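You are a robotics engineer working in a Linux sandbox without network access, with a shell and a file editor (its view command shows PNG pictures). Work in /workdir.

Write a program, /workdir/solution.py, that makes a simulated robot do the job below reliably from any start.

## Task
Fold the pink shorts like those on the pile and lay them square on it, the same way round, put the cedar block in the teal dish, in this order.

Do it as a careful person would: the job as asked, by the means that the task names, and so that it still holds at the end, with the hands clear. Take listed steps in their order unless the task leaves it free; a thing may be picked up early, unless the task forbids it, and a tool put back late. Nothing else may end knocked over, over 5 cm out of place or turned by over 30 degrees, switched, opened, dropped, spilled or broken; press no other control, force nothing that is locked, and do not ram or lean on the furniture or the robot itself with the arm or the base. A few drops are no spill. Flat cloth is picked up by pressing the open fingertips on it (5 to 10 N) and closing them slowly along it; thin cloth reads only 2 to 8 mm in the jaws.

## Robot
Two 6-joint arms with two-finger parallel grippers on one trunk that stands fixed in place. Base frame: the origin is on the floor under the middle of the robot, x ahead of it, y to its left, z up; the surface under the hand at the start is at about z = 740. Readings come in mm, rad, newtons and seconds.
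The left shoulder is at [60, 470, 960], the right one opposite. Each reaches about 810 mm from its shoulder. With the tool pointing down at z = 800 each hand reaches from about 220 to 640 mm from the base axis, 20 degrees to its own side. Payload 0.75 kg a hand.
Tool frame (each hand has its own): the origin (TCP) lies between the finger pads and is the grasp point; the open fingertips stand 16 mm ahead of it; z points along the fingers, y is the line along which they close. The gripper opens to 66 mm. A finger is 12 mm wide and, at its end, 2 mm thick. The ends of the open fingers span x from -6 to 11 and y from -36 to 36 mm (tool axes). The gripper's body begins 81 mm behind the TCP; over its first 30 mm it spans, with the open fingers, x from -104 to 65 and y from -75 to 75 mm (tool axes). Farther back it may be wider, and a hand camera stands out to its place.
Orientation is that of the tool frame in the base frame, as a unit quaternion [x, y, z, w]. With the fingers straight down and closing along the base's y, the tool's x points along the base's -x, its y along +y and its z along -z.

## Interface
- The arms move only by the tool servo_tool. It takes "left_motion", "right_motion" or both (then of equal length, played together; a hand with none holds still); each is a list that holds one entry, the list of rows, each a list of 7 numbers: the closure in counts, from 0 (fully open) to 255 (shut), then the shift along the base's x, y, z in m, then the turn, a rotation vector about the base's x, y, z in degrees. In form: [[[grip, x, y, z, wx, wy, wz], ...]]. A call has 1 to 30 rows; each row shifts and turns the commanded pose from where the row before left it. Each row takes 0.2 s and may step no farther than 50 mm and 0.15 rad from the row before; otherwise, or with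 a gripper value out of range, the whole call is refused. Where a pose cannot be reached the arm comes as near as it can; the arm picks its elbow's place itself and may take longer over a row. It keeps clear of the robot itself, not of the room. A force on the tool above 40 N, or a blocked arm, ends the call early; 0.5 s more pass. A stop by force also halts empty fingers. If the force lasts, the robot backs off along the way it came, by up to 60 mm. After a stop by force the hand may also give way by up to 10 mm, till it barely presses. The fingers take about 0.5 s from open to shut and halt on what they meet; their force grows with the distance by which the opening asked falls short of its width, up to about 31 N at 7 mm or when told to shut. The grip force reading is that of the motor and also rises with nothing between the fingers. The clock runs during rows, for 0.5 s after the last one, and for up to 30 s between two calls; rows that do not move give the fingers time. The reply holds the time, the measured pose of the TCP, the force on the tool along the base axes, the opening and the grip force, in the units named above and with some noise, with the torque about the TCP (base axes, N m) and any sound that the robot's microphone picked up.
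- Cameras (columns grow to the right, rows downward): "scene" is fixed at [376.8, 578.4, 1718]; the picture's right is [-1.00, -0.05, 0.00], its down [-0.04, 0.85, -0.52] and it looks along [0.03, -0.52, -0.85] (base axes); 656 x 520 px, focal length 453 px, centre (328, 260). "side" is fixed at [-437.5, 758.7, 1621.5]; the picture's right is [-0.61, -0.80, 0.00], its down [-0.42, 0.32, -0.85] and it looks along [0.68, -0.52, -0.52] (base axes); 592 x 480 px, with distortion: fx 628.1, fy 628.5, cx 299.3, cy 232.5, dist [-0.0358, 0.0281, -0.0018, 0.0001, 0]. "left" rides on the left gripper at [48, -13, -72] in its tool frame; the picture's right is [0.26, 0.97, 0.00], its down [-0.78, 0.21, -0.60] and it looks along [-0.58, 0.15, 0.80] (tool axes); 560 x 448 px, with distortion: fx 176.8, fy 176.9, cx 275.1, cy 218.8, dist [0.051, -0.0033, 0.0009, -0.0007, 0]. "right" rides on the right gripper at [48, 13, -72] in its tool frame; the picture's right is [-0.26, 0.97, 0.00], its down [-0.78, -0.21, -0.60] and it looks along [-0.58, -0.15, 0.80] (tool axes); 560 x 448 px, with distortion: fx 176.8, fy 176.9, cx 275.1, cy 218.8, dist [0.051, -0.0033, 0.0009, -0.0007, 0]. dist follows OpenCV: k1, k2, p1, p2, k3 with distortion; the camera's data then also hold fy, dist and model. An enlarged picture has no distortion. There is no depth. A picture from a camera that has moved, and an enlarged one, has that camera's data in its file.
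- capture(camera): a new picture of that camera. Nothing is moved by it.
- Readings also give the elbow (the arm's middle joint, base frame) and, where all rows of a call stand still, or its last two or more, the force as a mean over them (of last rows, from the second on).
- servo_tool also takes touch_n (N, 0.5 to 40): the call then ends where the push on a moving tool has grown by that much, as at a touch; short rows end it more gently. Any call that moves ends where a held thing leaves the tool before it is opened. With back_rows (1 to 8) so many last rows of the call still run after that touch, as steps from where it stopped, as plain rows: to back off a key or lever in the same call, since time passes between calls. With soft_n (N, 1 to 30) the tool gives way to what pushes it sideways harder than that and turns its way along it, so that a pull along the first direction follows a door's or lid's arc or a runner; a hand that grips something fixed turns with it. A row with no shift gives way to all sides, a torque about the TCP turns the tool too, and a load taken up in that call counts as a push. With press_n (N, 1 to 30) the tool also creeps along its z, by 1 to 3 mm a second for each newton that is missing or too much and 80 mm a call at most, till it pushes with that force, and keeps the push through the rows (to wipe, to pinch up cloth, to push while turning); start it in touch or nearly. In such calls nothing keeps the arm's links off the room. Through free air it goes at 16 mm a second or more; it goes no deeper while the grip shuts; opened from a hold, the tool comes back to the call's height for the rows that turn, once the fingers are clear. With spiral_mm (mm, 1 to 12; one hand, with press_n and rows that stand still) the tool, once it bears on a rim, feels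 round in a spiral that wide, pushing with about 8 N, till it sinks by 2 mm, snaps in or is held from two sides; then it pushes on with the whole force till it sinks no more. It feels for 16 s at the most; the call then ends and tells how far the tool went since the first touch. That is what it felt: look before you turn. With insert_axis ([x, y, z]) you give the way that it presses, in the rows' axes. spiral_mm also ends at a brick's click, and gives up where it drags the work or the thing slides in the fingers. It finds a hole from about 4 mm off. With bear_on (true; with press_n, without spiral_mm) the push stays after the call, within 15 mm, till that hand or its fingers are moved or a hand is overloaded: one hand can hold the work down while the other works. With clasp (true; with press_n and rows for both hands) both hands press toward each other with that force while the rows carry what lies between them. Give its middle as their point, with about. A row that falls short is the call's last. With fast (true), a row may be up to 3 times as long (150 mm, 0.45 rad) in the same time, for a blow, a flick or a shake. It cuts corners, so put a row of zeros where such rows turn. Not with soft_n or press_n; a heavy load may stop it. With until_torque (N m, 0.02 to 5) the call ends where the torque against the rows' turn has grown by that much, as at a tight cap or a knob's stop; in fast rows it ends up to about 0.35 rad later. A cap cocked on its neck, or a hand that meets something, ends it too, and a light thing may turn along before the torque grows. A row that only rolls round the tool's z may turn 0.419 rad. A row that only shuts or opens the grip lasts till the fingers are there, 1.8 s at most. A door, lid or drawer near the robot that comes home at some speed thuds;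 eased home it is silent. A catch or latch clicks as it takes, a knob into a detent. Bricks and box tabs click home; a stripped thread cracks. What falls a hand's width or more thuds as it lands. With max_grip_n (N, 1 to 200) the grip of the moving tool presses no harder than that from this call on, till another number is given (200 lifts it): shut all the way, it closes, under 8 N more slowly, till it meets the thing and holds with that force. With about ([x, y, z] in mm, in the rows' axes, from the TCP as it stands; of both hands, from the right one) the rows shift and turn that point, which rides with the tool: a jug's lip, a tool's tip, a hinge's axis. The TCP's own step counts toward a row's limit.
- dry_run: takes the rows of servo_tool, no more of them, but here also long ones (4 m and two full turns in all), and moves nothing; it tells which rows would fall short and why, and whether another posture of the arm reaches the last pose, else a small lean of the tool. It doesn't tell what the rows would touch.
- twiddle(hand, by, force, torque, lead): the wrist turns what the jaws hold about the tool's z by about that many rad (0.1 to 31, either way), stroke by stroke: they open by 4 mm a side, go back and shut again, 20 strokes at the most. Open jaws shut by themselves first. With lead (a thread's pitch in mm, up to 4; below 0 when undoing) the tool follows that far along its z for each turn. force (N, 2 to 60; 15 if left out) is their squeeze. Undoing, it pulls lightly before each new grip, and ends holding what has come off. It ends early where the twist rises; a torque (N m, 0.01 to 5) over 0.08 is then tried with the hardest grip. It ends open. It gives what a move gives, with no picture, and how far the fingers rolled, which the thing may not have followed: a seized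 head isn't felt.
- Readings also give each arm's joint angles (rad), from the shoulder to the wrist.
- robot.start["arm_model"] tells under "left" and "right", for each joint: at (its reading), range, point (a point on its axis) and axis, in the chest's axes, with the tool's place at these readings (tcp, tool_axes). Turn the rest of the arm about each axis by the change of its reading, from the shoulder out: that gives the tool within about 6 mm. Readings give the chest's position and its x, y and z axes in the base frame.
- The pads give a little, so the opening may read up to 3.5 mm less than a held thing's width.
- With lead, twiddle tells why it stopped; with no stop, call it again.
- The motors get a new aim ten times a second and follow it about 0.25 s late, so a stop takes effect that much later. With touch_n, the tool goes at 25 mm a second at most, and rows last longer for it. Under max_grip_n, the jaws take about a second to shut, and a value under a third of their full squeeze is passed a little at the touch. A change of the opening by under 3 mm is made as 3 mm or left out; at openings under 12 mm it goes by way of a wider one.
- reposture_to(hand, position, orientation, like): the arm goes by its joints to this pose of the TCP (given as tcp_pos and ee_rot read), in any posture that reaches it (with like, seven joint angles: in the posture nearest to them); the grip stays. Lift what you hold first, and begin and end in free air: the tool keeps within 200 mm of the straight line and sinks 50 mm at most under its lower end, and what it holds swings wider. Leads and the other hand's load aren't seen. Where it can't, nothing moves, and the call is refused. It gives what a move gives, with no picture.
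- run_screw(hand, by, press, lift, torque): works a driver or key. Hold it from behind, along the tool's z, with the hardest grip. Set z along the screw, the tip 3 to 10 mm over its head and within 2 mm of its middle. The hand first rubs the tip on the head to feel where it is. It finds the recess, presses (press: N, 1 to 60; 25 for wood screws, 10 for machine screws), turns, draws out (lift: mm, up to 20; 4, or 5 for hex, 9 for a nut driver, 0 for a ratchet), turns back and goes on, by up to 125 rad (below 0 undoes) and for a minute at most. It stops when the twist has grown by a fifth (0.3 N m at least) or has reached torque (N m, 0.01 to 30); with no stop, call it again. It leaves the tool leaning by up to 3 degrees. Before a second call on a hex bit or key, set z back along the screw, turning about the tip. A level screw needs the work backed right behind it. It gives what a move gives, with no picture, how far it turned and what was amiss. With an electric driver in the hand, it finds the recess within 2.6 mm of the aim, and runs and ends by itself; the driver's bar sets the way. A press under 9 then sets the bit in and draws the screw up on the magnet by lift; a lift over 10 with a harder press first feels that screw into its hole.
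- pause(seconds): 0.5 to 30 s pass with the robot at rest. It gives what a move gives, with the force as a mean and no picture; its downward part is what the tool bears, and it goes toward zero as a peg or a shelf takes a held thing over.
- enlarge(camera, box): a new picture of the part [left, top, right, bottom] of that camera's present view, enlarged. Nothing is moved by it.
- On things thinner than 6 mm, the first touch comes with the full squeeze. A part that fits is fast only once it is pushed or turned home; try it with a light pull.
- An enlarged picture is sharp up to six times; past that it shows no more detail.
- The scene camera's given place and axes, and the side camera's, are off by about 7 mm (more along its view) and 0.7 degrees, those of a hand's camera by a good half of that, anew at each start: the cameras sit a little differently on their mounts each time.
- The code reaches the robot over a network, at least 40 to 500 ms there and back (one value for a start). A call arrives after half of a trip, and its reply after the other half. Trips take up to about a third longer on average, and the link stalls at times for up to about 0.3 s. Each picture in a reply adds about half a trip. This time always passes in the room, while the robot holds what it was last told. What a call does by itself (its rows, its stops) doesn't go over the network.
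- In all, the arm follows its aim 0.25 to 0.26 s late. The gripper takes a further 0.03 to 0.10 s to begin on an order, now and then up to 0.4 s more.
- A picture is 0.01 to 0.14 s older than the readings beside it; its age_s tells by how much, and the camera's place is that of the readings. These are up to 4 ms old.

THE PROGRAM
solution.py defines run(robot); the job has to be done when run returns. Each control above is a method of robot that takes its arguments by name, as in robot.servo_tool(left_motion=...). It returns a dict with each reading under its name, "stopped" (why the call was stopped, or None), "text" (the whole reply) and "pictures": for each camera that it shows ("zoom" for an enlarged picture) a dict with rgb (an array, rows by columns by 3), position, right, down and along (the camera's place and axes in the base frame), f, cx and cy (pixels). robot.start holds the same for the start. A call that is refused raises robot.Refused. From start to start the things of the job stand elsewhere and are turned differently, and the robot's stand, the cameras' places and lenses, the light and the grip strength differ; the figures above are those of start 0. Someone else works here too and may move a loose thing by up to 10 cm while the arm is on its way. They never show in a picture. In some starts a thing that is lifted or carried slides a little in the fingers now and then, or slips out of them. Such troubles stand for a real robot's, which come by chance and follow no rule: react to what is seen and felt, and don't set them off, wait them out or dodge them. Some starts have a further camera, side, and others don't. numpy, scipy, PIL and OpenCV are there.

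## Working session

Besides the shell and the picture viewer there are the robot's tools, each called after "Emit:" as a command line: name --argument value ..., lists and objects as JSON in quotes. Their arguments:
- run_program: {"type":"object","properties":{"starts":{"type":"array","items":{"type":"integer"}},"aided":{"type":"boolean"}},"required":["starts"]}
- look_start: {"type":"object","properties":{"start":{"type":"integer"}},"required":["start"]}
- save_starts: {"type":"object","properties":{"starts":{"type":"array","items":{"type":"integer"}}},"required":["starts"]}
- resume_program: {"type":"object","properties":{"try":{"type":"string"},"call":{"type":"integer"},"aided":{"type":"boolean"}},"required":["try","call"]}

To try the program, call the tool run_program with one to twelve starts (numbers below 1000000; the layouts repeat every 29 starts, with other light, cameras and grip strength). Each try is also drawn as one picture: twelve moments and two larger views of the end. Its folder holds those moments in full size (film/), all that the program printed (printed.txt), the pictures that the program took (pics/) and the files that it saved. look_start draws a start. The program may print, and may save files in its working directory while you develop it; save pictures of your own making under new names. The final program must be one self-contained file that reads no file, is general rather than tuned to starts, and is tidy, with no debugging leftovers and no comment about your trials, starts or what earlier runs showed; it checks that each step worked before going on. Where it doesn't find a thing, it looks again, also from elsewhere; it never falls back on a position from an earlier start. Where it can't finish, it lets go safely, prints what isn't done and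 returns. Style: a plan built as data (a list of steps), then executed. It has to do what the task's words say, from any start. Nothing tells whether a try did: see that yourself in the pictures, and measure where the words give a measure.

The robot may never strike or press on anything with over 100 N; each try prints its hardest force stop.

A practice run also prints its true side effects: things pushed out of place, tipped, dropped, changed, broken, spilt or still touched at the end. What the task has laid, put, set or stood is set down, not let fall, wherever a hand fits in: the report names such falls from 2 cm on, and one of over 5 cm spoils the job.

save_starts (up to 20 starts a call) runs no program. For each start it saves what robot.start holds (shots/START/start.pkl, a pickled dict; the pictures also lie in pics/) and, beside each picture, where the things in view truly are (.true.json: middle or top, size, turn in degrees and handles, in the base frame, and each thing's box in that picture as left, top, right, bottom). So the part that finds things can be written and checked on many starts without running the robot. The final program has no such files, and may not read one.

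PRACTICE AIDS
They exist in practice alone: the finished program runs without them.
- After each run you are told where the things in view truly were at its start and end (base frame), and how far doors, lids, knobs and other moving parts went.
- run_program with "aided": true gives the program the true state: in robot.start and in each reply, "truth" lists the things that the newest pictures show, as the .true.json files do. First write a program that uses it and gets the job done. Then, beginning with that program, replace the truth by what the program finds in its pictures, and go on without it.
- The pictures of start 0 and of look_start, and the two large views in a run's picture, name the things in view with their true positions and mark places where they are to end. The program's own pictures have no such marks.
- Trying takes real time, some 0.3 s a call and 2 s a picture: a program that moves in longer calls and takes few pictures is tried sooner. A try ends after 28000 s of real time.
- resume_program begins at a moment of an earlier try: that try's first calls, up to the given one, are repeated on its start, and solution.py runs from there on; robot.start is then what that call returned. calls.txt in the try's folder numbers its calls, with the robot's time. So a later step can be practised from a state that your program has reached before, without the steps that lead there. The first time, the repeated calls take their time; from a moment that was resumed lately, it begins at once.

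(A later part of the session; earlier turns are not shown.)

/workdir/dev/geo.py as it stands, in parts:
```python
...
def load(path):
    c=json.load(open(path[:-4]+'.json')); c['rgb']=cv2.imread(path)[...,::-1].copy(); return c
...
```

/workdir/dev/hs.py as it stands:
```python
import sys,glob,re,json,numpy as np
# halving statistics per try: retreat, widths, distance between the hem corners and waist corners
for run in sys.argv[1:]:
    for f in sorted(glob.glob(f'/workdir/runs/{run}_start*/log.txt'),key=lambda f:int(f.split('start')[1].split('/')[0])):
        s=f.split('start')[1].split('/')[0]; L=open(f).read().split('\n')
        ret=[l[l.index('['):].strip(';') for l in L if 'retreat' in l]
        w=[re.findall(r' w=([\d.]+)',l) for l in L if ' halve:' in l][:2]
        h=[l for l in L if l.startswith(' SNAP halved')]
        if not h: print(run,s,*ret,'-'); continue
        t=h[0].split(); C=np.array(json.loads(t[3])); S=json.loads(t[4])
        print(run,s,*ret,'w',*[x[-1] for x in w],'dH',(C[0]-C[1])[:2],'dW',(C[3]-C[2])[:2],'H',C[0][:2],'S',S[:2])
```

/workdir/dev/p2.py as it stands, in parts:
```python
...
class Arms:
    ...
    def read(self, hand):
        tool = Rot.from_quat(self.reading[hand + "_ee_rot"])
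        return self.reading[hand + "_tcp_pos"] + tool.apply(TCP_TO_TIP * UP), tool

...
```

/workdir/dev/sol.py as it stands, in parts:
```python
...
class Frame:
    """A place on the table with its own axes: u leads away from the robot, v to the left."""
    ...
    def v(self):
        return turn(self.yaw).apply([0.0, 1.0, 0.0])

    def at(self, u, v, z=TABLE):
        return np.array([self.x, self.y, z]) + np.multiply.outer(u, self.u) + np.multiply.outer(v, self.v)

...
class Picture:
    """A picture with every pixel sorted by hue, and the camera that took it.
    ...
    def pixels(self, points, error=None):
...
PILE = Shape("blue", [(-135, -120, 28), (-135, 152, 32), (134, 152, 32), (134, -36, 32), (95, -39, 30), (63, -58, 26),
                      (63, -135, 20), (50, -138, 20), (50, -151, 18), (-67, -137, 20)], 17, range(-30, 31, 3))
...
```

Emit:
run_program --starts '[33,3,7,28,37,26,10,19,23,0,5,21]' --aided true

```text
start 33: the program ran to its end; ended at 209 s after 195 calls; force stops 0; side effects: none; picture: runs/024_start33/film.png
truly, at the start (base frame, mm): pink shorts middle [476.0, 90.0, 743.0], its own corners (two of the hem, then the upper outer ends) [[238.0, -227.0, 746.0], [238.0, 407.0, 746.0], [718.0, 289.0, 746.0], [717.0, -105.0, 750.0]], the middle of its top edge [718.0, 90.0, 743.0], 100% lying open; cedar block middle [651.0, -271.0, 751.0], turned -57.0 degrees; teal dish top [627.0, 440.0, 744.0], turned -99.0 degrees; folded blue shorts middle [407.0, -418.0, 764.0], turned -89.0 degrees; folded yellow shorts middle [414.0, -424.0, 748.0], turned -91.0 degrees; teal dish middle [627.0, 440.0, 751.0], turned -99.0 degrees
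truly, at the end (base frame, mm): pink shorts middle [374.0, -375.0, 782.0], its own corners (two of the hem, then the upper outer ends) [[450.0, -524.0, 773.0], [458.0, -548.0, 787.0], [528.0, -382.0, 774.0], [523.0, -412.0, 791.0]], the middle of its top edge [486.0, -219.0, 776.0], 30% lying open; cedar block middle [628.0, 442.0, 755.0], turned -6.0 degrees; teal dish top [627.0, 440.0, 744.0], turned -99.0 degrees; folded blue shorts middle [408.0, -399.0, 764.0], turned -91.0 degrees; folded yellow shorts middle [419.0, -391.0, 748.0], turned -92.0 degrees; teal dish middle [627.0, 440.0, 751.0], turned -99.0 degrees

start 3: the program ran to its end; ended at 259 s after 183 calls; force stops 0; side effects: none; picture: runs/024_start3/film.png
truly, at the start (base frame, mm): pink shorts middle [426.0, 90.0, 743.0], its own corners (two of the hem, then the upper outer ends) [[188.0, -227.0, 746.0], [188.0, 407.0, 746.0], [668.0, 289.0, 746.0], [667.0, -105.0, 750.0]], the middle of its top edge [668.0, 90.0, 743.0], 100% lying open; cedar block middle [638.0, -433.0, 751.0], turned -116.0 degrees; teal dish top [612.0, 424.0, 744.0], turned -82.0 degrees; folded blue shorts middle [359.0, -423.0, 764.0], turned -89.0 degrees; folded yellow shorts middle [365.0, -428.0, 748.0], turned -92.0 degrees; teal dish middle [612.0, 424.0, 751.0], turned -82.0 degrees
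truly, at the end (base frame, mm): pink shorts middle [367.0, -407.0, 781.0], its own corners (two of the hem, then the upper outer ends) [[433.0, -566.0, 772.0], [441.0, -577.0, 775.0], [518.0, -466.0, 774.0], [508.0, -454.0, 805.0]], the middle of its top edge [512.0, -271.0, 786.0], 31% lying open; cedar block middle [616.0, 417.0, 755.0], turned 175.0 degrees; teal dish top [612.0, 424.0, 744.0], turned -82.0 degrees; folded blue shorts middle [371.0, -417.0, 764.0], turned -88.0 degrees; folded yellow shorts middle [381.0, -411.0, 748.0], turned -91.0 degrees; teal dish middle [612.0, 424.0, 751.0], turned -82.0 degrees

start 7: the program ran to its end; ended at 246 s after 207 calls; force stops 0; side effects: none; picture: runs/024_start7/film.png
truly, at the start (base frame, mm): pink shorts middle [476.0, 40.0, 743.0], its own corners (two of the hem, then the upper outer ends) [[238.0, -277.0, 746.0], [238.0, 357.0, 746.0], [718.0, 239.0, 746.0], [717.0, -155.0, 750.0]], the middle of its top edge [718.0, 40.0, 743.0], 100% lying open; cedar block middle [646.0, -395.0, 751.0], turned -134.0 degrees; teal dish top [451.0, 439.0, 744.0], turned -82.0 degrees; teal dish middle [451.0, 439.0, 751.0], turned -82.0 degrees; folded blue shorts middle [367.0, -443.0, 764.0], turned -84.0 degrees; folded yellow shorts middle [373.0, -448.0, 748.0], turned -87.0 degrees
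truly, at the end (base frame, mm): pink shorts middle [359.0, -413.0, 782.0], its own corners (two of the hem, then the upper outer ends) [[421.0, -589.0, 769.0], [429.0, -596.0, 778.0], [487.0, -465.0, 774.0], [483.0, -467.0, 805.0]], the middle of its top edge [483.0, -273.0, 779.0], 29% lying open; cedar block middle [454.0, 440.0, 755.0], turned 178.0 degrees; teal dish top [451.0, 439.0, 744.0], turned -82.0 degrees; folded blue shorts middle [362.0, -441.0, 764.0], turned -92.0 degrees; folded yellow shorts middle [373.0, -435.0, 748.0], turned -94.0 degrees; teal dish middle [451.0, 439.0, 751.0], turned -82.0 degrees

start 28: the program ran to its end; ended at 196 s after 192 calls; force stops 0; side effects: none; picture: runs/024_start28/film.png
truly, at the start (base frame, mm): pink shorts middle [426.0, 40.0, 743.0], its own corners (two of the hem, then the upper outer ends) [[188.0, -277.0, 746.0], [188.0, 357.0, 746.0], [668.0, 239.0, 746.0], [667.0, -155.0, 750.0]], the middle of its top edge [668.0, 40.0, 743.0], 100% lying open; cedar block middle [655.0, -400.0, 751.0], turned 0.0 degrees; teal dish top [550.0, 409.0, 744.0], turned -112.0 degrees; folded blue shorts middle [406.0, -473.0, 764.0], turned -90.0 degrees; teal dish middle [550.0, 409.0, 751.0], turned -112.0 degrees
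truly, at the end (base frame, mm): pink shorts middle [413.0, -471.0, 781.0], its own corners (two of the hem, then the upper outer ends) [[477.0, -641.0, 765.0], [479.0, -652.0, 777.0], [558.0, -506.0, 770.0], [553.0, -527.0, 794.0]], the middle of its top edge [553.0, -333.0, 792.0], 31% lying open; cedar block middle [549.0, 413.0, 755.0], turned -9.0 degrees; teal dish top [550.0, 409.0, 744.0], turned -112.0 degrees; folded blue shorts middle [420.0, -481.0, 764.0], turned -88.0 degrees; folded yellow shorts middle [428.0, -479.0, 748.0], turned -91.0 degrees; teal dish middle [550.0, 409.0, 751.0], turned -112.0 degrees

start 37: the program ran to its end; ended at 227 s after 192 calls; force stops 0; side effects: none; picture: runs/024_start37/film.png
truly, at the start (base frame, mm): pink shorts middle [426.0, -10.0, 743.0], its own corners (two of the hem, then the upper outer ends) [[188.0, -327.0, 746.0], [188.0, 307.0, 746.0], [668.0, 189.0, 746.0], [667.0, -205.0, 750.0]], the middle of its top edge [668.0, -10.0, 743.0], 100% lying open; cedar block middle [614.0, -477.0, 751.0], turned 45.0 degrees; teal dish top [555.0, 341.0, 744.0], turned -103.0 degrees; teal dish middle [555.0, 341.0, 751.0], turned -103.0 degrees
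truly, at the end (base frame, mm): pink shorts middle [321.0, -488.0, 781.0], its own corners (two of the hem, then the upper outer ends) [[363.0, -658.0, 773.0], [371.0, -681.0, 773.0], [465.0, -551.0, 773.0], [452.0, -532.0, 805.0]], the middle of its top edge [471.0, -355.0, 781.0], 32% lying open; cedar block middle [553.0, 335.0, 755.0], turned -16.0 degrees; teal dish top [555.0, 341.0, 744.0], turned -103.0 degrees; folded blue shorts middle [348.0, -503.0, 764.0], turned -95.0 degrees; folded yellow shorts middle [357.0, -498.0, 748.0], turned -98.0 degrees; teal dish middle [555.0, 341.0, 751.0], turned -103.0 degrees

start 26: the program ran to its end; ended at 229 s after 207 calls; force stops 0; side effects: none; picture: runs/024_start26/film.png
truly, at the start (base frame, mm): pink shorts middle [476.0, -10.0, 743.0], its own corners (two of the hem, then the upper outer ends) [[238.0, -327.0, 746.0], [238.0, 307.0, 746.0], [718.0, 189.0, 746.0], [717.0, -205.0, 750.0]], the middle of its top edge [718.0, -10.0, 743.0], 100% lying open; cedar block middle [635.0, -452.0, 751.0], turned -126.0 degrees; teal dish top [624.0, 378.0, 744.0], turned -103.0 degrees; folded blue shorts middle [413.0, -486.0, 764.0], turned -89.0 degrees
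truly, at the end (base frame, mm): pink shorts middle [454.0, -464.0, 779.0], its own corners (two of the hem, then the upper outer ends) [[506.0, -615.0, 743.0], [523.0, -635.0, 756.0], [591.0, -521.0, 743.0], [584.0, -523.0, 787.0]], the middle of its top edge [593.0, -337.0, 766.0], 30% lying open; cedar block middle [620.0, 378.0, 755.0], turned 171.0 degrees; teal dish top [624.0, 378.0, 744.0], turned -103.0 degrees; folded blue shorts middle [421.0, -488.0, 764.0], turned -88.0 degrees; folded yellow shorts middle [429.0, -484.0, 748.0], turned -91.0 degrees; teal dish middle [624.0, 378.0, 751.0], turned -103.0 degrees

start 10: the program ran to its end; ended at 207 s after 192 calls; force stops 0; side effects: none; picture: runs/024_start10/film.png
truly, at the start (base frame, mm): pink shorts middle [476.0, -60.0, 743.0], its own corners (two of the hem, then the upper outer ends) [[238.0, -377.0, 746.0], [238.0, 257.0, 746.0], [718.0, 139.0, 746.0], [717.0, -255.0, 750.0]], the middle of its top edge [718.0, -60.0, 743.0], 100% lying open; cedar block middle [615.0, -551.0, 751.0], turned 141.0 degrees; teal dish top [531.0, 336.0, 744.0], turned -76.0 degrees; folded blue shorts middle [410.0, -549.0, 764.0], turned -85.0 degrees; folded yellow shorts middle [417.0, -554.0, 748.0], turned -88.0 degrees; teal dish middle [531.0, 336.0, 751.0], turned -76.0 degrees
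truly, at the end (base frame, mm): pink shorts middle [399.0, -538.0, 781.0], its own corners (two of the hem, then the upper outer ends) [[490.0, -689.0, 770.0], [498.0, -694.0, 777.0], [557.0, -573.0, 775.0], [546.0, -568.0, 802.0]], the middle of its top edge [517.0, -384.0, 789.0], 30% lying open; cedar block middle [531.0, 331.0, 755.0], turned 162.0 degrees; teal dish top [531.0, 336.0, 744.0], turned -76.0 degrees; folded blue shorts middle [419.0, -545.0, 764.0], turned -86.0 degrees; folded yellow shorts middle [427.0, -536.0, 748.0], turned -89.0 degrees; teal dish middle [531.0, 336.0, 751.0], turned -76.0 degrees

start 19: the program ran to its end; ended at 151 s after 139 calls; force stops 0; side effects: fs pile was pushed out of place; picture: runs/024_start19/film.png
truly, at the start (base frame, mm): pink shorts middle [476.0, -60.0, 743.0], its own corners (two of the hem, then the upper outer ends) [[238.0, -377.0, 746.0], [238.0, 257.0, 746.0], [718.0, 139.0, 746.0], [717.0, -255.0, 750.0]], the middle of its top edge [718.0, -60.0, 743.0], 100% lying open; cedar block middle [721.0, -427.0, 751.0], turned -169.0 degrees; teal dish top [585.0, 321.0, 744.0], turned -84.0 degrees; folded blue shorts middle [391.0, -545.0, 764.0], turned -83.0 degrees; folded yellow shorts middle [398.0, -550.0, 748.0], turned -86.0 degrees; teal dish middle [585.0, 321.0, 751.0], turned -84.0 degrees
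truly, at the end (base frame, mm): pink shorts middle [406.0, 92.0, 749.0], its own corners (two of the hem, then the upper outer ends) [[192.0, -38.0, 754.0], [194.0, -13.0, 741.0], [548.0, 62.0, 742.0], [582.0, -17.0, 753.0]], the middle of its top edge [659.0, 146.0, 746.0], 44% lying open; cedar block middle [721.0, -427.0, 751.0], turned -169.0 degrees; teal dish top [585.0, 321.0, 744.0], turned -84.0 degrees; folded blue shorts middle [400.0, -208.0, 764.0], turned -75.0 degrees; folded yellow shorts middle [407.0, -214.0, 748.0], turned -77.0 degrees; teal dish middle [585.0, 321.0, 751.0], turned -84.0 degrees
Stopped: three tries did not do it. Not done: take the shorts by their cross line; fold the shorts onto the pile; check the folded shorts; slide the pile back to its place; put the block in the dish

start 23: the program ran to its end; ended at 318 s after 201 calls; force stops 0; side effects: none; picture: runs/024_start23/film.png
truly, at the start (base frame, mm): pink shorts middle [426.0, -60.0, 743.0], its own corners (two of the hem, then the upper outer ends) [[188.0, -377.0, 746.0], [188.0, 257.0, 746.0], [668.0, 139.0, 746.0], [667.0, -255.0, 750.0]], the middle of its top edge [668.0, -60.0, 743.0], 100% lying open; cedar block middle [629.0, -427.0, 751.0], turned 170.0 degrees; teal dish top [586.0, 275.0, 744.0], turned -64.0 degrees; folded blue shorts middle [380.0, -547.0, 764.0], turned -93.0 degrees; folded yellow shorts middle [386.0, -553.0, 748.0], turned -96.0 degrees
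truly, at the end (base frame, mm): pink shorts middle [395.0, -533.0, 781.0], its own corners (two of the hem, then the upper outer ends) [[438.0, -678.0, 772.0], [458.0, -691.0, 769.0], [528.0, -619.0, 750.0], [544.0, -598.0, 783.0]], the middle of its top edge [565.0, -431.0, 769.0], 31% lying open; cedar block middle [593.0, 266.0, 755.0], turned 159.0 degrees; teal dish top [586.0, 275.0, 744.0], turned -64.0 degrees; folded blue shorts middle [383.0, -543.0, 764.0], turned -98.0 degrees; folded yellow shorts middle [393.0, -544.0, 748.0], turned -101.0 degrees; teal dish middle [586.0, 275.0, 751.0], turned -64.0 degrees

start 0: the program ran to its end; ended at 190 s after 192 calls; force stops 0; side effects: none; picture: runs/024_start0/film.png
truly, at the start (base frame, mm): pink shorts middle [426.0, 90.0, 743.0], its own corners (two of the hem, then the upper outer ends) [[188.0, -227.0, 746.0], [188.0, 407.0, 746.0], [668.0, 289.0, 746.0], [667.0, -105.0, 750.0]], the middle of its top edge [668.0, 90.0, 743.0], 100% lying open; cedar block middle [622.0, -364.0, 751.0], turned 84.0 degrees; teal dish top [558.0, 427.0, 744.0], turned -95.0 degrees; folded blue shorts middle [311.0, -415.0, 764.0], turned -91.0 degrees; folded yellow shorts middle [317.0, -420.0, 748.0], turned -94.0 degrees; teal dish middle [558.0, 427.0, 751.0], turned -95.0 degrees
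truly, at the end (base frame, mm): pink shorts middle [315.0, -383.0, 781.0], its own corners (two of the hem, then the upper outer ends) [[375.0, -559.0, 773.0], [415.0, -546.0, 770.0], [444.0, -451.0, 774.0], [440.0, -432.0, 805.0]], the middle of its top edge [451.0, -253.0, 780.0], 31% lying open; cedar block middle [563.0, 423.0, 755.0], turned -5.0 degrees; teal dish top [558.0, 427.0, 744.0], turned -95.0 degrees; folded blue shorts middle [329.0, -408.0, 764.0], turned -93.0 degrees; folded yellow shorts middle [338.0, -400.0, 748.0], turned -95.0 degrees; teal dish middle [558.0, 427.0, 751.0], turned -95.0 degrees

start 5: the program ran to its end; ended at 236 s after 174 calls; force stops 0; side effects: fs shorts is still touched; picture: runs/024_start5/film.png
truly, at the start (base frame, mm): pink shorts middle [426.0, 90.0, 743.0], its own corners (two of the hem, then the upper outer ends) [[188.0, -227.0, 746.0], [188.0, 407.0, 746.0], [668.0, 289.0, 746.0], [667.0, -105.0, 750.0]], the middle of its top edge [668.0, 90.0, 743.0], 100% lying open; cedar block middle [659.0, -393.0, 751.0], turned -101.0 degrees; teal dish top [521.0, 498.0, 744.0], turned -113.0 degrees; folded blue shorts middle [310.0, -417.0, 764.0], turned -89.0 degrees; folded yellow shorts middle [317.0, -423.0, 748.0], turned -92.0 degrees; teal dish middle [521.0, 498.0, 751.0], turned -113.0 degrees
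truly, at the end (base frame, mm): pink shorts middle [309.0, -386.0, 781.0], its own corners (two of the hem, then the upper outer ends) [[406.0, -515.0, 773.0], [422.0, -534.0, 770.0], [460.0, -425.0, 773.0], [456.0, -403.0, 802.0]], the middle of its top edge [427.0, -234.0, 756.0], 31% lying open; cedar block middle [527.0, 496.0, 755.0], turned -179.0 degrees; teal dish top [521.0, 498.0, 744.0], turned -113.0 degrees; folded blue shorts middle [331.0, -418.0, 764.0], turned -91.0 degrees; folded yellow shorts middle [341.0, -411.0, 748.0], turned -93.0 degrees; teal dish middle [521.0, 498.0, 751.0], turned -113.0 degrees

start 21: the program ran to its end; ended at 285 s after 234 calls; force stops 0; side effects: none; picture: runs/024_start21/film.png
truly, at the start (base frame, mm): pink shorts middle [426.0, 40.0, 743.0], its own corners (two of the hem, then the upper outer ends) [[188.0, -277.0, 746.0], [188.0, 357.0, 746.0], [668.0, 239.0, 746.0], [667.0, -155.0, 750.0]], the middle of its top edge [668.0, 40.0, 743.0], 100% lying open; cedar block middle [719.0, -252.0, 751.0], turned -98.0 degrees; teal dish top [638.0, 364.0, 744.0], turned -117.0 degrees; folded blue shorts middle [342.0, -457.0, 764.0], turned -80.0 degrees; folded yellow shorts middle [349.0, -462.0, 748.0], turned -83.0 degrees; teal dish middle [638.0, 364.0, 751.0], turned -117.0 degrees
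truly, at the end (base frame, mm): pink shorts middle [359.0, -412.0, 780.0], its own corners (two of the hem, then the upper outer ends) [[438.0, -543.0, 743.0], [457.0, -557.0, 749.0], [478.0, -468.0, 741.0], [500.0, -446.0, 775.0]], the middle of its top edge [475.0, -273.0, 748.0], 29% lying open; cedar block middle [641.0, 360.0, 755.0], turned 169.0 degrees; teal dish top [638.0, 364.0, 744.0], turned -117.0 degrees; folded blue shorts middle [326.0, -440.0, 764.0], turned -81.0 degrees; folded yellow shorts middle [335.0, -435.0, 748.0], turned -84.0 degrees; teal dish middle [638.0, 364.0, 751.0], turned -117.0 degrees
```

```bash
cd /workdir; python3 dev/sum.py 024 'w!rn' | sed -e 's/gaps[^;]*;//g' -e 's/tilt 2.5 first 66//g' -e 's/shove[^;]*;//g' | tr -s ' '; python3 dev/mv.py pack 4 400 024 end
```

```text
0 | 34:l5.7r4.1 retreat [26 26]; 44:l5.0r4.1 59:r0.0 <92 pinch:440 row 2 (left hand): the held thing left the tool> | 95:l7.6r8.3 off [ 5 8 18 13 21 -13 -7 -4 7] -3 10 4.2; off [-1 5 9 9 13 -1 1 4 20] 7 5 3.6; off [-10 -10 -9 1 1 8 4 1 21] 7 -5 -0.3; <116 lay_on_pile:842 right hand , : row 3 (row 3: the arm would meet the robot's body; short by 4.0 mm and 0.0> RES [[193,-304,1],[233,-290,-2],[257,-192,2],[251,-173,33],[254,5,9]] 33.0 pile [354,-206] 3.0 off [ 7 8 8 1 1 -18 -16 -15 29] -8 2 5.5; 126:r0.0 
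3 | 34:l4.8r4.1 retreat [26 38]; 59:r0.0 <82 pinch:439 row 1 (left hand): the held thing left the tool> | 86:l6.9r6.4 92:l6.2r6.2 off [ 3 8 15 4 19 -9 -6 -4 -11] -7 8 1.2; off [-2 -1 4 -1 7 4 3 4 4] 4 1 0.5; off [-10 -9 -7 -8 -5 15 12 9 2] 9 -6 -2.4; RES [[199,-305,1],[207,-316,5],[286,-207,2],[276,-195,33],[285,-13,14]] 33.0 pile [411,-227] 6.0 off [-5 -1 0 -2 -4 11 11 9 7] 9 -2 -0.5; 117:r0.0 
5 | 34:l6.1r6.5 37:l5.3r5.3 retreat [32 42]; 44:l4.6r5.3 59:r0.0 <83 pinch:440 row 2 (left hand): the held thing left the tool> | 86:l9.5r10.3 89:l8.4r9.5 off [ 1 4 -13 19 20 -10 -12 -3 9] -4 5 2.0; off [-3 1 -7 18 16 5 4 9 22] 10 2 1.3; off [-7 -4 -5 14 9 16 12 13 20] 15 0 -0.6; <107 lay_on_pile:842 left hand , : row 3 (row 3: the arm would meet the robot's body; short by 4.0 mm and 0.01> RES [[217,-250,1],[234,-268,-1],[269,-160,1],[265,-138,30],[236,34,-8]] 37.0 pile [359,-232] 0.0 off [ 7 13 -59 17 26 -29 -17 -10 20] -9 9 6.4; 117:r0.0
7 | 34:l4.2r4.1 retreat [24 36]; 59:r0.0 <92 pinch:440 row 2 (right hand): the held thing left the tool> | 95:l6.2r6.2 off [-19 -18 -34 1 -15 -10 -2 -3 25] -2 -16 0.0; off [-11 -11 -21 7 -14 10 7 4 25] 8 -10 -1.5; off [-1 0 -3 13 4 2 -1 -4 16] 2 1 0.4; RES [[204,-303,-2],[212,-308,6],[266,-176,2],[263,-177,33],[259,16,11]] 36.0 pile [402,-210] 10.0 off [ 2 2 6 19 9 -9 -5 -6 22] -1 4 3.1; 126:r0.0 
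10 | 34:l5.1r4.5 37:l4.2r4.5 retreat [30 36]; 59:r0.0 <91 pinch:439 row 1 (left hand): the held thing left the tool> | 95:l9.9r6.6 98:l9.0r6.6 off [-5 -2 1 6 16 2 6 10 4] 5 2 -0.1; off [-9 -9 -4 2 7 11 9 9 5] 8 -2 -1.7; off [-10 -10 -6 -3 0 1 5 4 -3] 1 -5 -1.5; RES [[202,-301,-1],[210,-307,6],[277,-190,5],[267,-184,33],[249,1,18]] 34.0 pile [420,-194] 10.0 off [-8 -1 1 -1 1 -8 0 3 5] 1 -3 2.1; 126:r0.0 
19 | 34:l4.3r4.8 retreat [32 34]; 59:r0.0 | 95:l0.0r7.2 <109 pinch:439 row 1 (right hand): the held thing left the tool> | 113:l2.2r7.9 | 131:l3.4r6.8 PRINT Stopped: three tries did not do it. Not done: take the shorts by their cross line; fold the shorts onto the pile; check the folded shorts; slide the pile back to its place; put the block in the dish
21 | 34:l5.5r3.9 retreat [24 46]; 44:l4.4r3.9 59:r0.0 <92 pinch:440 row 2 (left hand): the held thing left the tool> | 95:l7.0r8.3 98:l6.0r7.3 102:l4.7r7.0 off [-17 -21 -53 12 -2 -31 -19 -23 10] -21 -13 -1.3; off [ -5 -20 -33 18 7 -16 -3 -9 23] -6 -5 -0.5; off [ 5 -15 -21 24 18 2 10 11 36] 13 4 1.8; RES [[232,-276,-26],[246,-291,-23],[282,-205,-28],[308,-187,11],[309,-15,-23]] 39.0 pile [386,-209] 4.0 off [ -8 -14 -14 25 19 21 15 19 44] 21 -4 -0.8; 126:r0.0 back 26; 182:r7.8
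23 | 34:l3.2r4.3 retreat [24 42]; 59:r0.0 | 95:l6.5r8.6 98:l6.4r6.1 off [ 0 -8 -34 23 21 -11 -14 -14 7] -11 1 -1.0; off [ 1 -4 -18 22 24 7 2 2 21] 5 3 -1.0; off [-2 -3 -8 17 20 18 14 17 21] 17 2 -1.0; RES [[210,-283,0],[231,-293,-2],[292,-212,-19],[305,-189,12],[302,-20,-4]] 31.0 pile [424,-246] 9.0 off [-1 -3 -4 16 19 22 19 23 29] 23 3 -0.1; 126:r0.0 
26 | 34:l6.0r5.0 37:l4.3r4.8 retreat [24 44]; 59:r0.0 | 95:l8.6r7.5 98:l7.2r7.2 102:l6.3r7.3 off [-20 -27 -51 -6 -21 -40 -12 -23 6] -19 -20 -2.7; off [-13 -15 -33 5 -12 -5 -2 -10 17] -5 -11 -2.2; off [ -2 -6 -16 17 5 19 5 8 31] 12 -0 -2.2; RES [[221,-290,-25],[235,-305,-12],[305,-193,-29],[299,-195,15],[315,-9,-5]] 31.0 pile [415,-192] 11.0 off [ -2 -8 -11 20 9 24 10 15 37] 19 0 -1.7; 126:r0.0 
28 | 34:l6.2r4.3 37:l5.1r4.3 retreat [46 38]; 59:r0.0 | 95:l7.8r8.6 98:l6.6r7.4 off [ 19 19 7 -14 -3 -2 -3 -9 -10] -6 6 -0.1; off [ 15 13 6 -18 -16 5 2 -5 -3] -0 3 0.0; off [ 9 7 0 -26 -25 5 4 -1 -2] 1 -2 -0.3; RES [[193,-317,-3],[193,-329,9],[277,-187,-2],[272,-208,21],[279,-15,21]] 30.0 pile [428,-227] 11.0 off [ 10 8 1 -25 -25 10 12 6 6] 9 -2 0.2; 126:r0.0 
33 | 34:l4.8r4.1 retreat [36 32]; 62:r0.0 <86 pinch:440 row 2 (left hand): the held thing left the tool> | 89:l8.7r7.6 96:l7.8r6.7 off [ 9 12 14 -5 6 16 23 0 7] 11 8 -0.1; off [ 1 -1 1 -20 -14 -2 4 2 -4] 0 -5 0.7; off [ -4 -6 -8 -19 -15 7 9 9 -6] 5 -8 -1.7; RES [[183,-281,1],[192,-305,16],[260,-138,2],[256,-167,20],[222,26,14]] 39.0 pile [421,-219] 11.0 off [ 26 31 -88 -20 -10 -26 -10 -19 -10] -16 -7 2.0; 120:r0.0 
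37 | 34:l4.8r8.6 37:l4.7r4.0 retreat [30 42]; 59:r0.0 | 95:l8.9r8.6 98:l8.2r8.3 102:l7.4r7.1 off [ 5 11 8 -27 -7 -2 0 -2 -10] -3 1 0.6; off [ 2 5 6 -31 -20 10 9 3 -6] 4 -2 -1.1; off [ 2 7 4 -32 -19 6 6 3 -6] 3 -2 -0.4; RES [[172,-304,2],[181,-329,5],[263,-192,1],[248,-173,33],[252,3,12]] 33.0 pile [400,-221] 7.0 off [ 11 15 3 -33 -23 -5 -3 -4 -2] -3 -1 1.8; 126:r0.0 
```

View /workdir/dev/v.png

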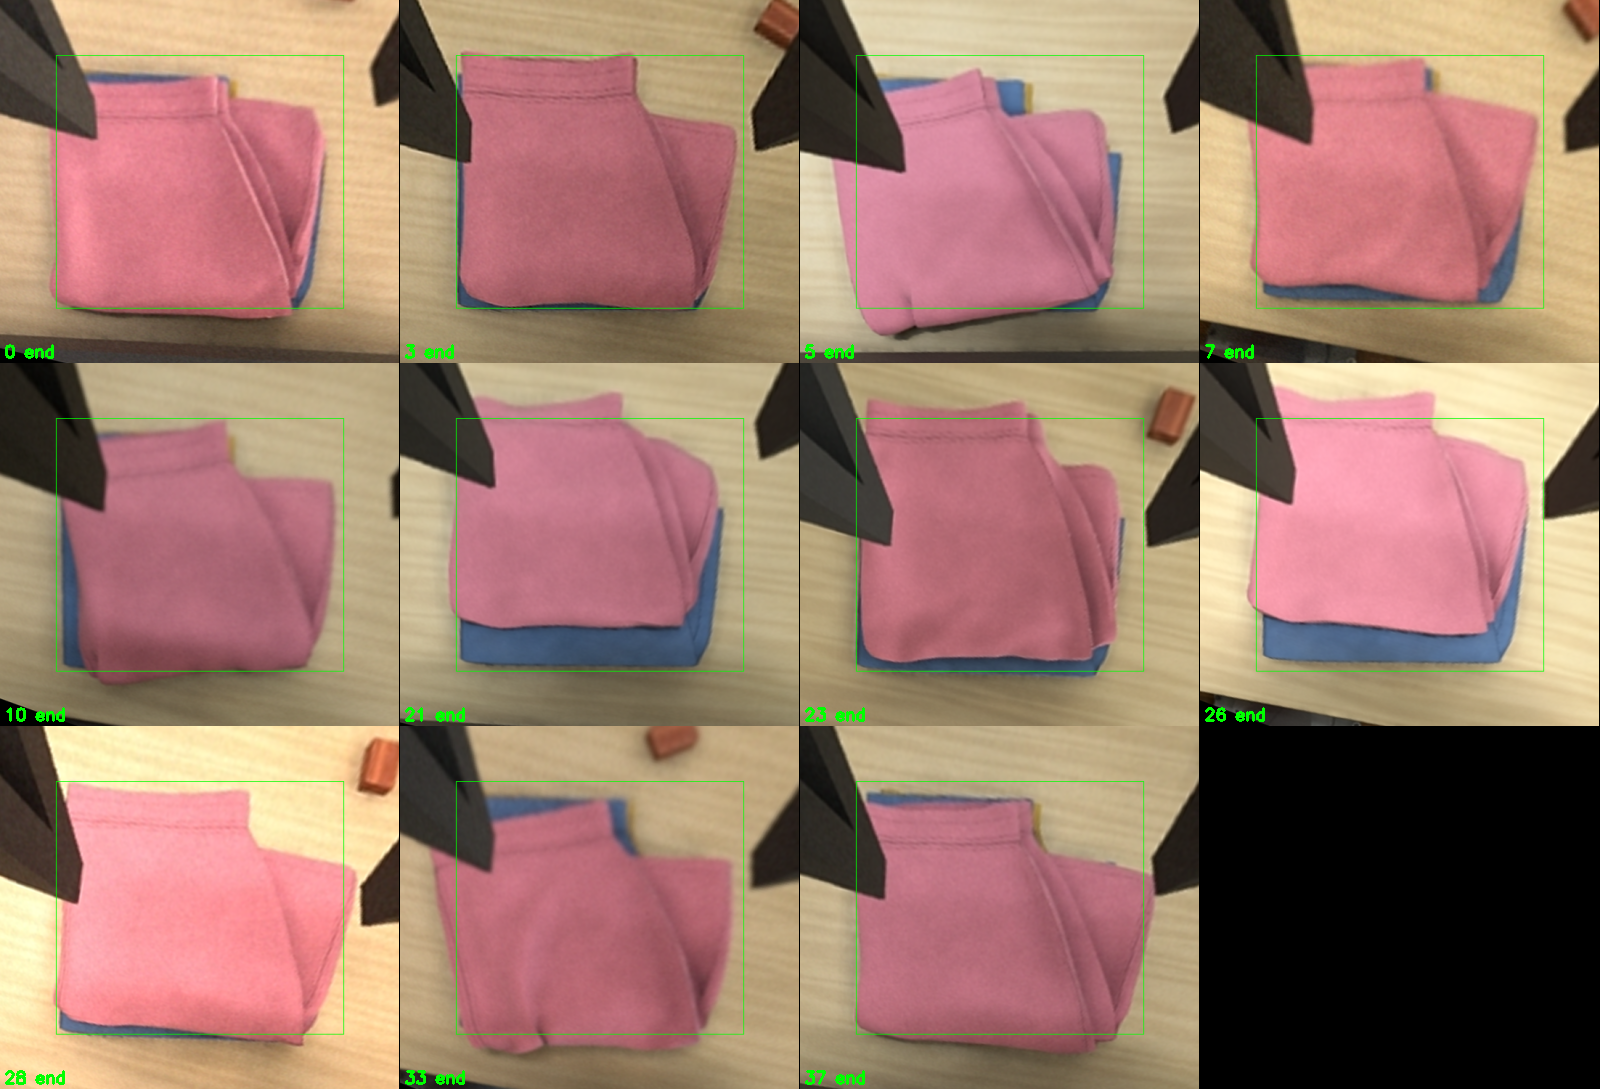

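```bash
cd /workdir; awk '/STEP take_middle/,0' runs/024_start19/log.txt | grep -E 'FIND H|FIND J|SNAP (halved|shut)|press|pinch' | sed -e 's/ g=[^ ]*//g' -e 's/ M\[[^ ]*//g' -e 's/ a\[[^ ]*//g' -e 's/ t=[^ ]*//' -e 's/ [lr]\[[^ ]*off/ off/g' | cut -c1-170 | sed -n 7,20p; python3 dev/hs.py 024; python3 dev/mv.py half 4 400 024 halved
```

```text
 FIND HALVED [675.4,189.9,-11.3,-3.2,-9.3]  0.85 0.76 off[-7,5,4]
 SNAP halved 54 [[155,-10,735],[172,9,722],[578,79,741],[636,11,752]] [665,184,741] 771.0
 FIND HALVED [674.5,196.1,-10.3,-9.6,16.0]  0.7 0.66 off[10,2,10] off[-3,-6,6]
87 press:426 l[410,190,766] e[-5,2,6] F[-7,3,4] w=66.0 tilt=-1.7 r[372,7,757] e[1,-1,3] F[1,3,3] w=66.0 tilt=0.9 
88 press:429 l[415,188,744] e[-5,2,5] F[-6,3,6] w=65.8 tilt=-1.6 r[373,9,747] e[2,1,15] F[-8,-12,17] w=66.0 tilt=0.9 
 SNAP pressed 90 [[155,-10,738],[171,9,724],[578,79,741],[635,11,752]] [665,184,741] 771.0
91 pinch:439 l[417,187,744] e[-3,1,5] F[-7,4,5] w=36.1 tilt=-1.6 r[371,14,747] e[0,5,15] F[-4,-5,15] w=34.5 tilt=0.8 
92 pinch:440 l[416,188,773] e[-4,2,-5] F[9,-4,-7] w=36.1 tilt=-2.4 r[366,1,755] e[-5,-8,-17] F[8,11,-5] w=37.0 tilt=1.8 
93 pinch:441 l[415,188,773] e[-5,2,-5] F[9,-4,-8] w=66.0 tilt=-2.3 r[367,1,755] e[-4,-7,-17] F[9,14,-6] w=66.0 tilt=1.8 
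94 pinch:442 l[415,187,745] e[-6,1,7] F[-3,2,5] w=66.0 tilt=-1.5 r[371,9,746] e[0,0,14] F[-9,-15,16] w=66.0 tilt=1.1 
95 pinch:443 l[416,187,744] e[-4,2,6] F[-5,1,4] w=0.0 tilt=-1.3 r[371,14,746] e[-1,6,14] F[7,13,14] w=7.2 tilt=0.7 
 SNAP shut 97 [[190,-29,759],[193,-9,740],[562,73,742],[594,-8,753]] [661,161,747] 781.0
 FIND HALVED [671.4,191.7,-11.1,-13.6,32.6]  0.65 0.65 off[6,2,7] off[0,-5,4]
105 press:426 l[403,182,765] e[-8,3,4] F[-7,4,4] w=66.0 tilt=-1.7 r[367,5,759] e[1,-2,5] F[1,2,4] w=65.8 tilt=0.8 
024 0 [26 26] w 4.1 4.2 dH [6 3] dW [ 54 -50] H [185 -19] S [674, 223]
024 3 [26 38] w 3.9 4.1 dH [-2  3] dW [5 4] H [201 -66] S [675, 222]
024 5 [32 42] w 5.3 5.7 dH [-2 33] dW [ 62 -41] H [201 -36] S [680, 211]
024 7 [24 36] w 4.1 4.1 dH [-13  14] dW [ 69 -64] H [185 -42] S [658, 241]
024 10 [30 36] w 4.2 4.2 dH [-4  3] dW [7 2] H [181 -26] S [657, 236]
024 19 [32 34] w 4.6 5.0 dH [-17 -19] dW [ 58 -68] H [155 -10] S [665, 184]
024 21 [24 46] w 3.9 3.9 dH [1 2] dW [ 70 -63] H [176  -9] S [683, 193]
024 23 [24 42] w 4.2 4.3 dH [14  5] dW [ 27 -23] H [158 -13] S [670, 114]
024 26 [24 44] w 4.8 4.7 dH [-28   1] dW [ -7 -12] H [155 -22] S [644, 216]
024 28 [46 38] w 4.3 4.3 dH [-5  0] dW [ 67 -69] H [205 -65] S [677, 227]
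024 33 [36 32] w 4.1 4.1 dH [-6 13] dW [ 85 -70] H [196 -53] S [666, 227]
024 37 [30 42] w 3.8 4.0 dH [ 2 12] dW [ 44 -24] H [182 -45] S [660, 217]
```

View /workdir/dev/v.png

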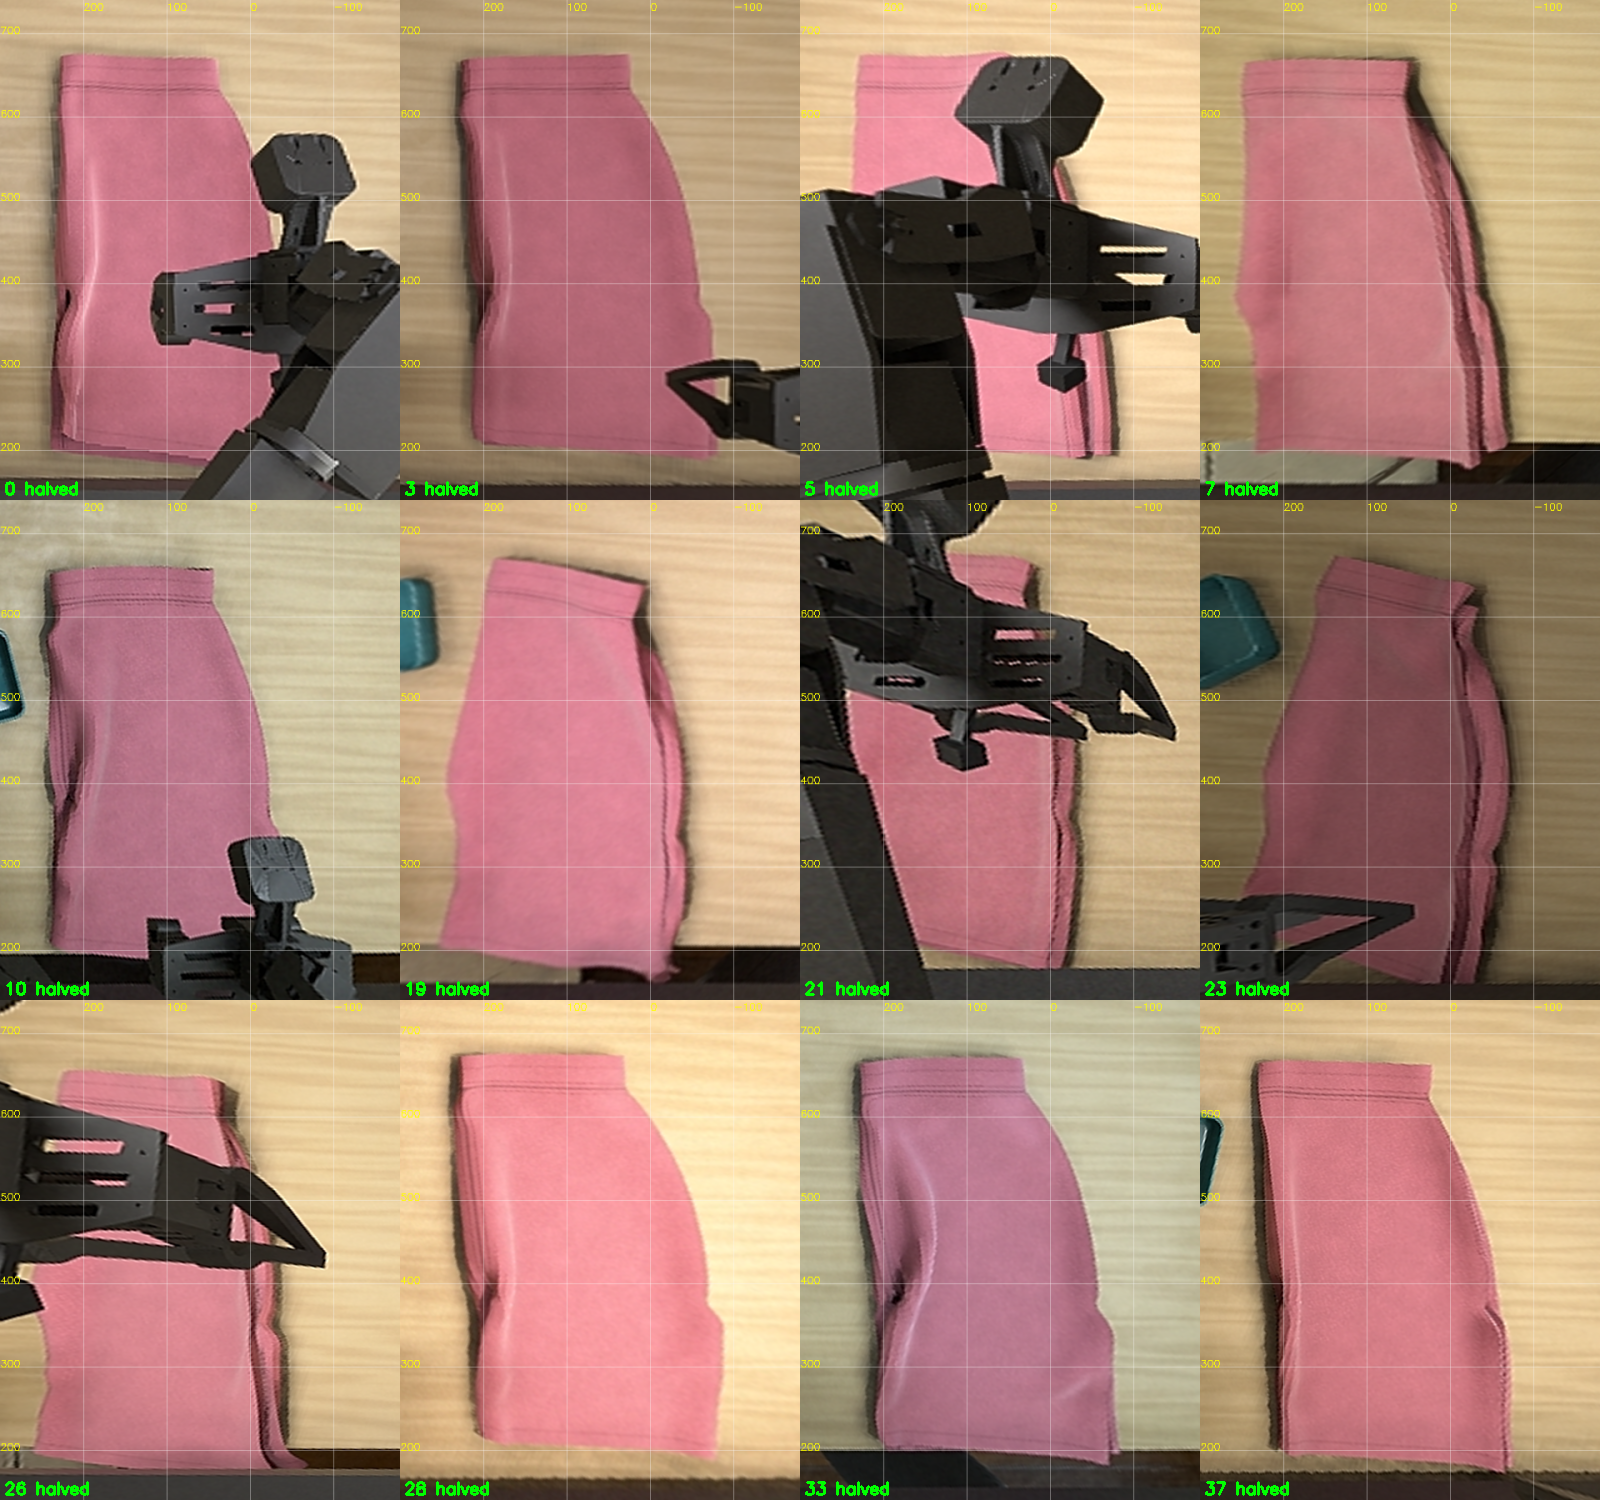

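```bash
cd /workdir; awk '/STEP fetch_pile/,/STEP measure_pile/' runs/024_start26/log.txt | grep -v -e SNAP -e RESULT | sed -e 's/ w=[^ ]* g=[^ ]*//' -e 's/ M\[[^ ]*//' -e 's/ tilt=[^ ]*//' -e 's/ a\[[^ ]*//' | cut -c1-110; python3 - <<'E'
import sys; sys.path.insert(0,'dev')
from lm import *
d='/workdir/runs/024_start26'; st=json.load(open(d+'/state.json')); L=open(d+'/log.txt').read().split('\n')
caps=[int(l.split()[0]) for l in open(d+'/calls.txt') if 'capture' in l]; al=[f for f in sorted(glob.glob(f'{d}/pics/*.png')) if '/000_' not in f]
ims=[]
for i,l in enumerate(L):
    if l.startswith(' FIND PILE') and 'see_pile' in L[i-1]:
        n=int(L[i-1].split()[0]); f=[f for k,f in zip(caps,al) if k>n and f.endswith('scene.png')][0]; p=load(f); P=Picture('scene',p,st['errors']['scene'])
        F=Frame(*json.loads(l.split()[2])); U,V=np.meshgrid(np.arange(200,-200,-.8),np.arange(220,-220,-.8),indexing='ij'); uv=P.pixels(F.at(U,V,760)).astype(np.float32)
        ims.append(cv2.remap(p['rgb'],uv[...,0],uv[...,1],cv2.INTER_CUBIC))
cv2.imwrite('dev/v.png',np.hstack(ims)[...,::-1])
E
```

```text
STEP fetch_pile W=352
55 see_pile:682 t=56.4 r[354,-459,1082] e[4,1,2] F[10,0,2] 
 FIND PILE [412.9,-485.9,0.6] err[-0.1,0.1,-0.4] 0.91 0.99 r[0.9,-0.3,0.3,-2.8,-2.6,-8.2]off[-4,-3,9]
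 goal [420.0,-200.0,11.0]
 n: shove [ 412.9 -485.9    0.6] way [  3.6 143.    5.2] u 2;
59 push:705 t=61.8 r[413,-654,745] e[-4,1,2] F[5,-6,-2] 
60 push:708 t=63.2 r[417,-592,743] e[-5,-4,-1] F[8,-7,-4] 
61 push:708 t=64.4 r[422,-542,743] e[-6,-2,-3] F[9,-6,-7] 
62 push:708 t=65.6 r[426,-496,745] e[-7,-3,-3] F[10,-4,-8] 
63 push:710 t=67.3 r[432,-529,892] e[-5,3,-5] F[3,0,-6] 
64 see_pile:682 t=70.5 r[406,-343,1081] e[-1,0,1] F[-9,-3,-7] 
 FIND PILE [413.4,-331.4,5.8] err[1.4,-0.4,-0.2] 0.94 0.99 r[0.4,-0.5,0.1,-1.9,-0.1,-5.3]off[0,-4,9]
 n: shove [ 413.4 -331.4    5.8] way [  6.6 131.4   5.2] u -15;
68 push:705 t=76.0 r[413,-498,746] e[-2,1,3] F[2,-1,4] 
69 push:708 t=77.4 r[415,-439,746] e[-5,-3,3] F[-3,-1,3] 
70 push:708 t=78.6 r[422,-396,748] e[-5,-3,5] F[-8,-3,4] 
71 push:708 t=79.8 r[431,-356,746] e[-3,-7,4] F[-8,-5,6] 
72 push:710 t=81.5 r[435,-385,885] e[-6,3,-7] F[2,1,-6] 
73 see_pile:682 t=84.8 r[410,-200,1082] e[0,0,2] F[-11,-8,-7] 
 FIND PILE [417.3,-193.3,10.1] err[1.3,-0.3,-0.9] 0.92 0.99 r[-0.1,-0.4,0.5,-1.3,1.0,-3.4]off[3,-4,8]
STEP measure_pile W=404
```

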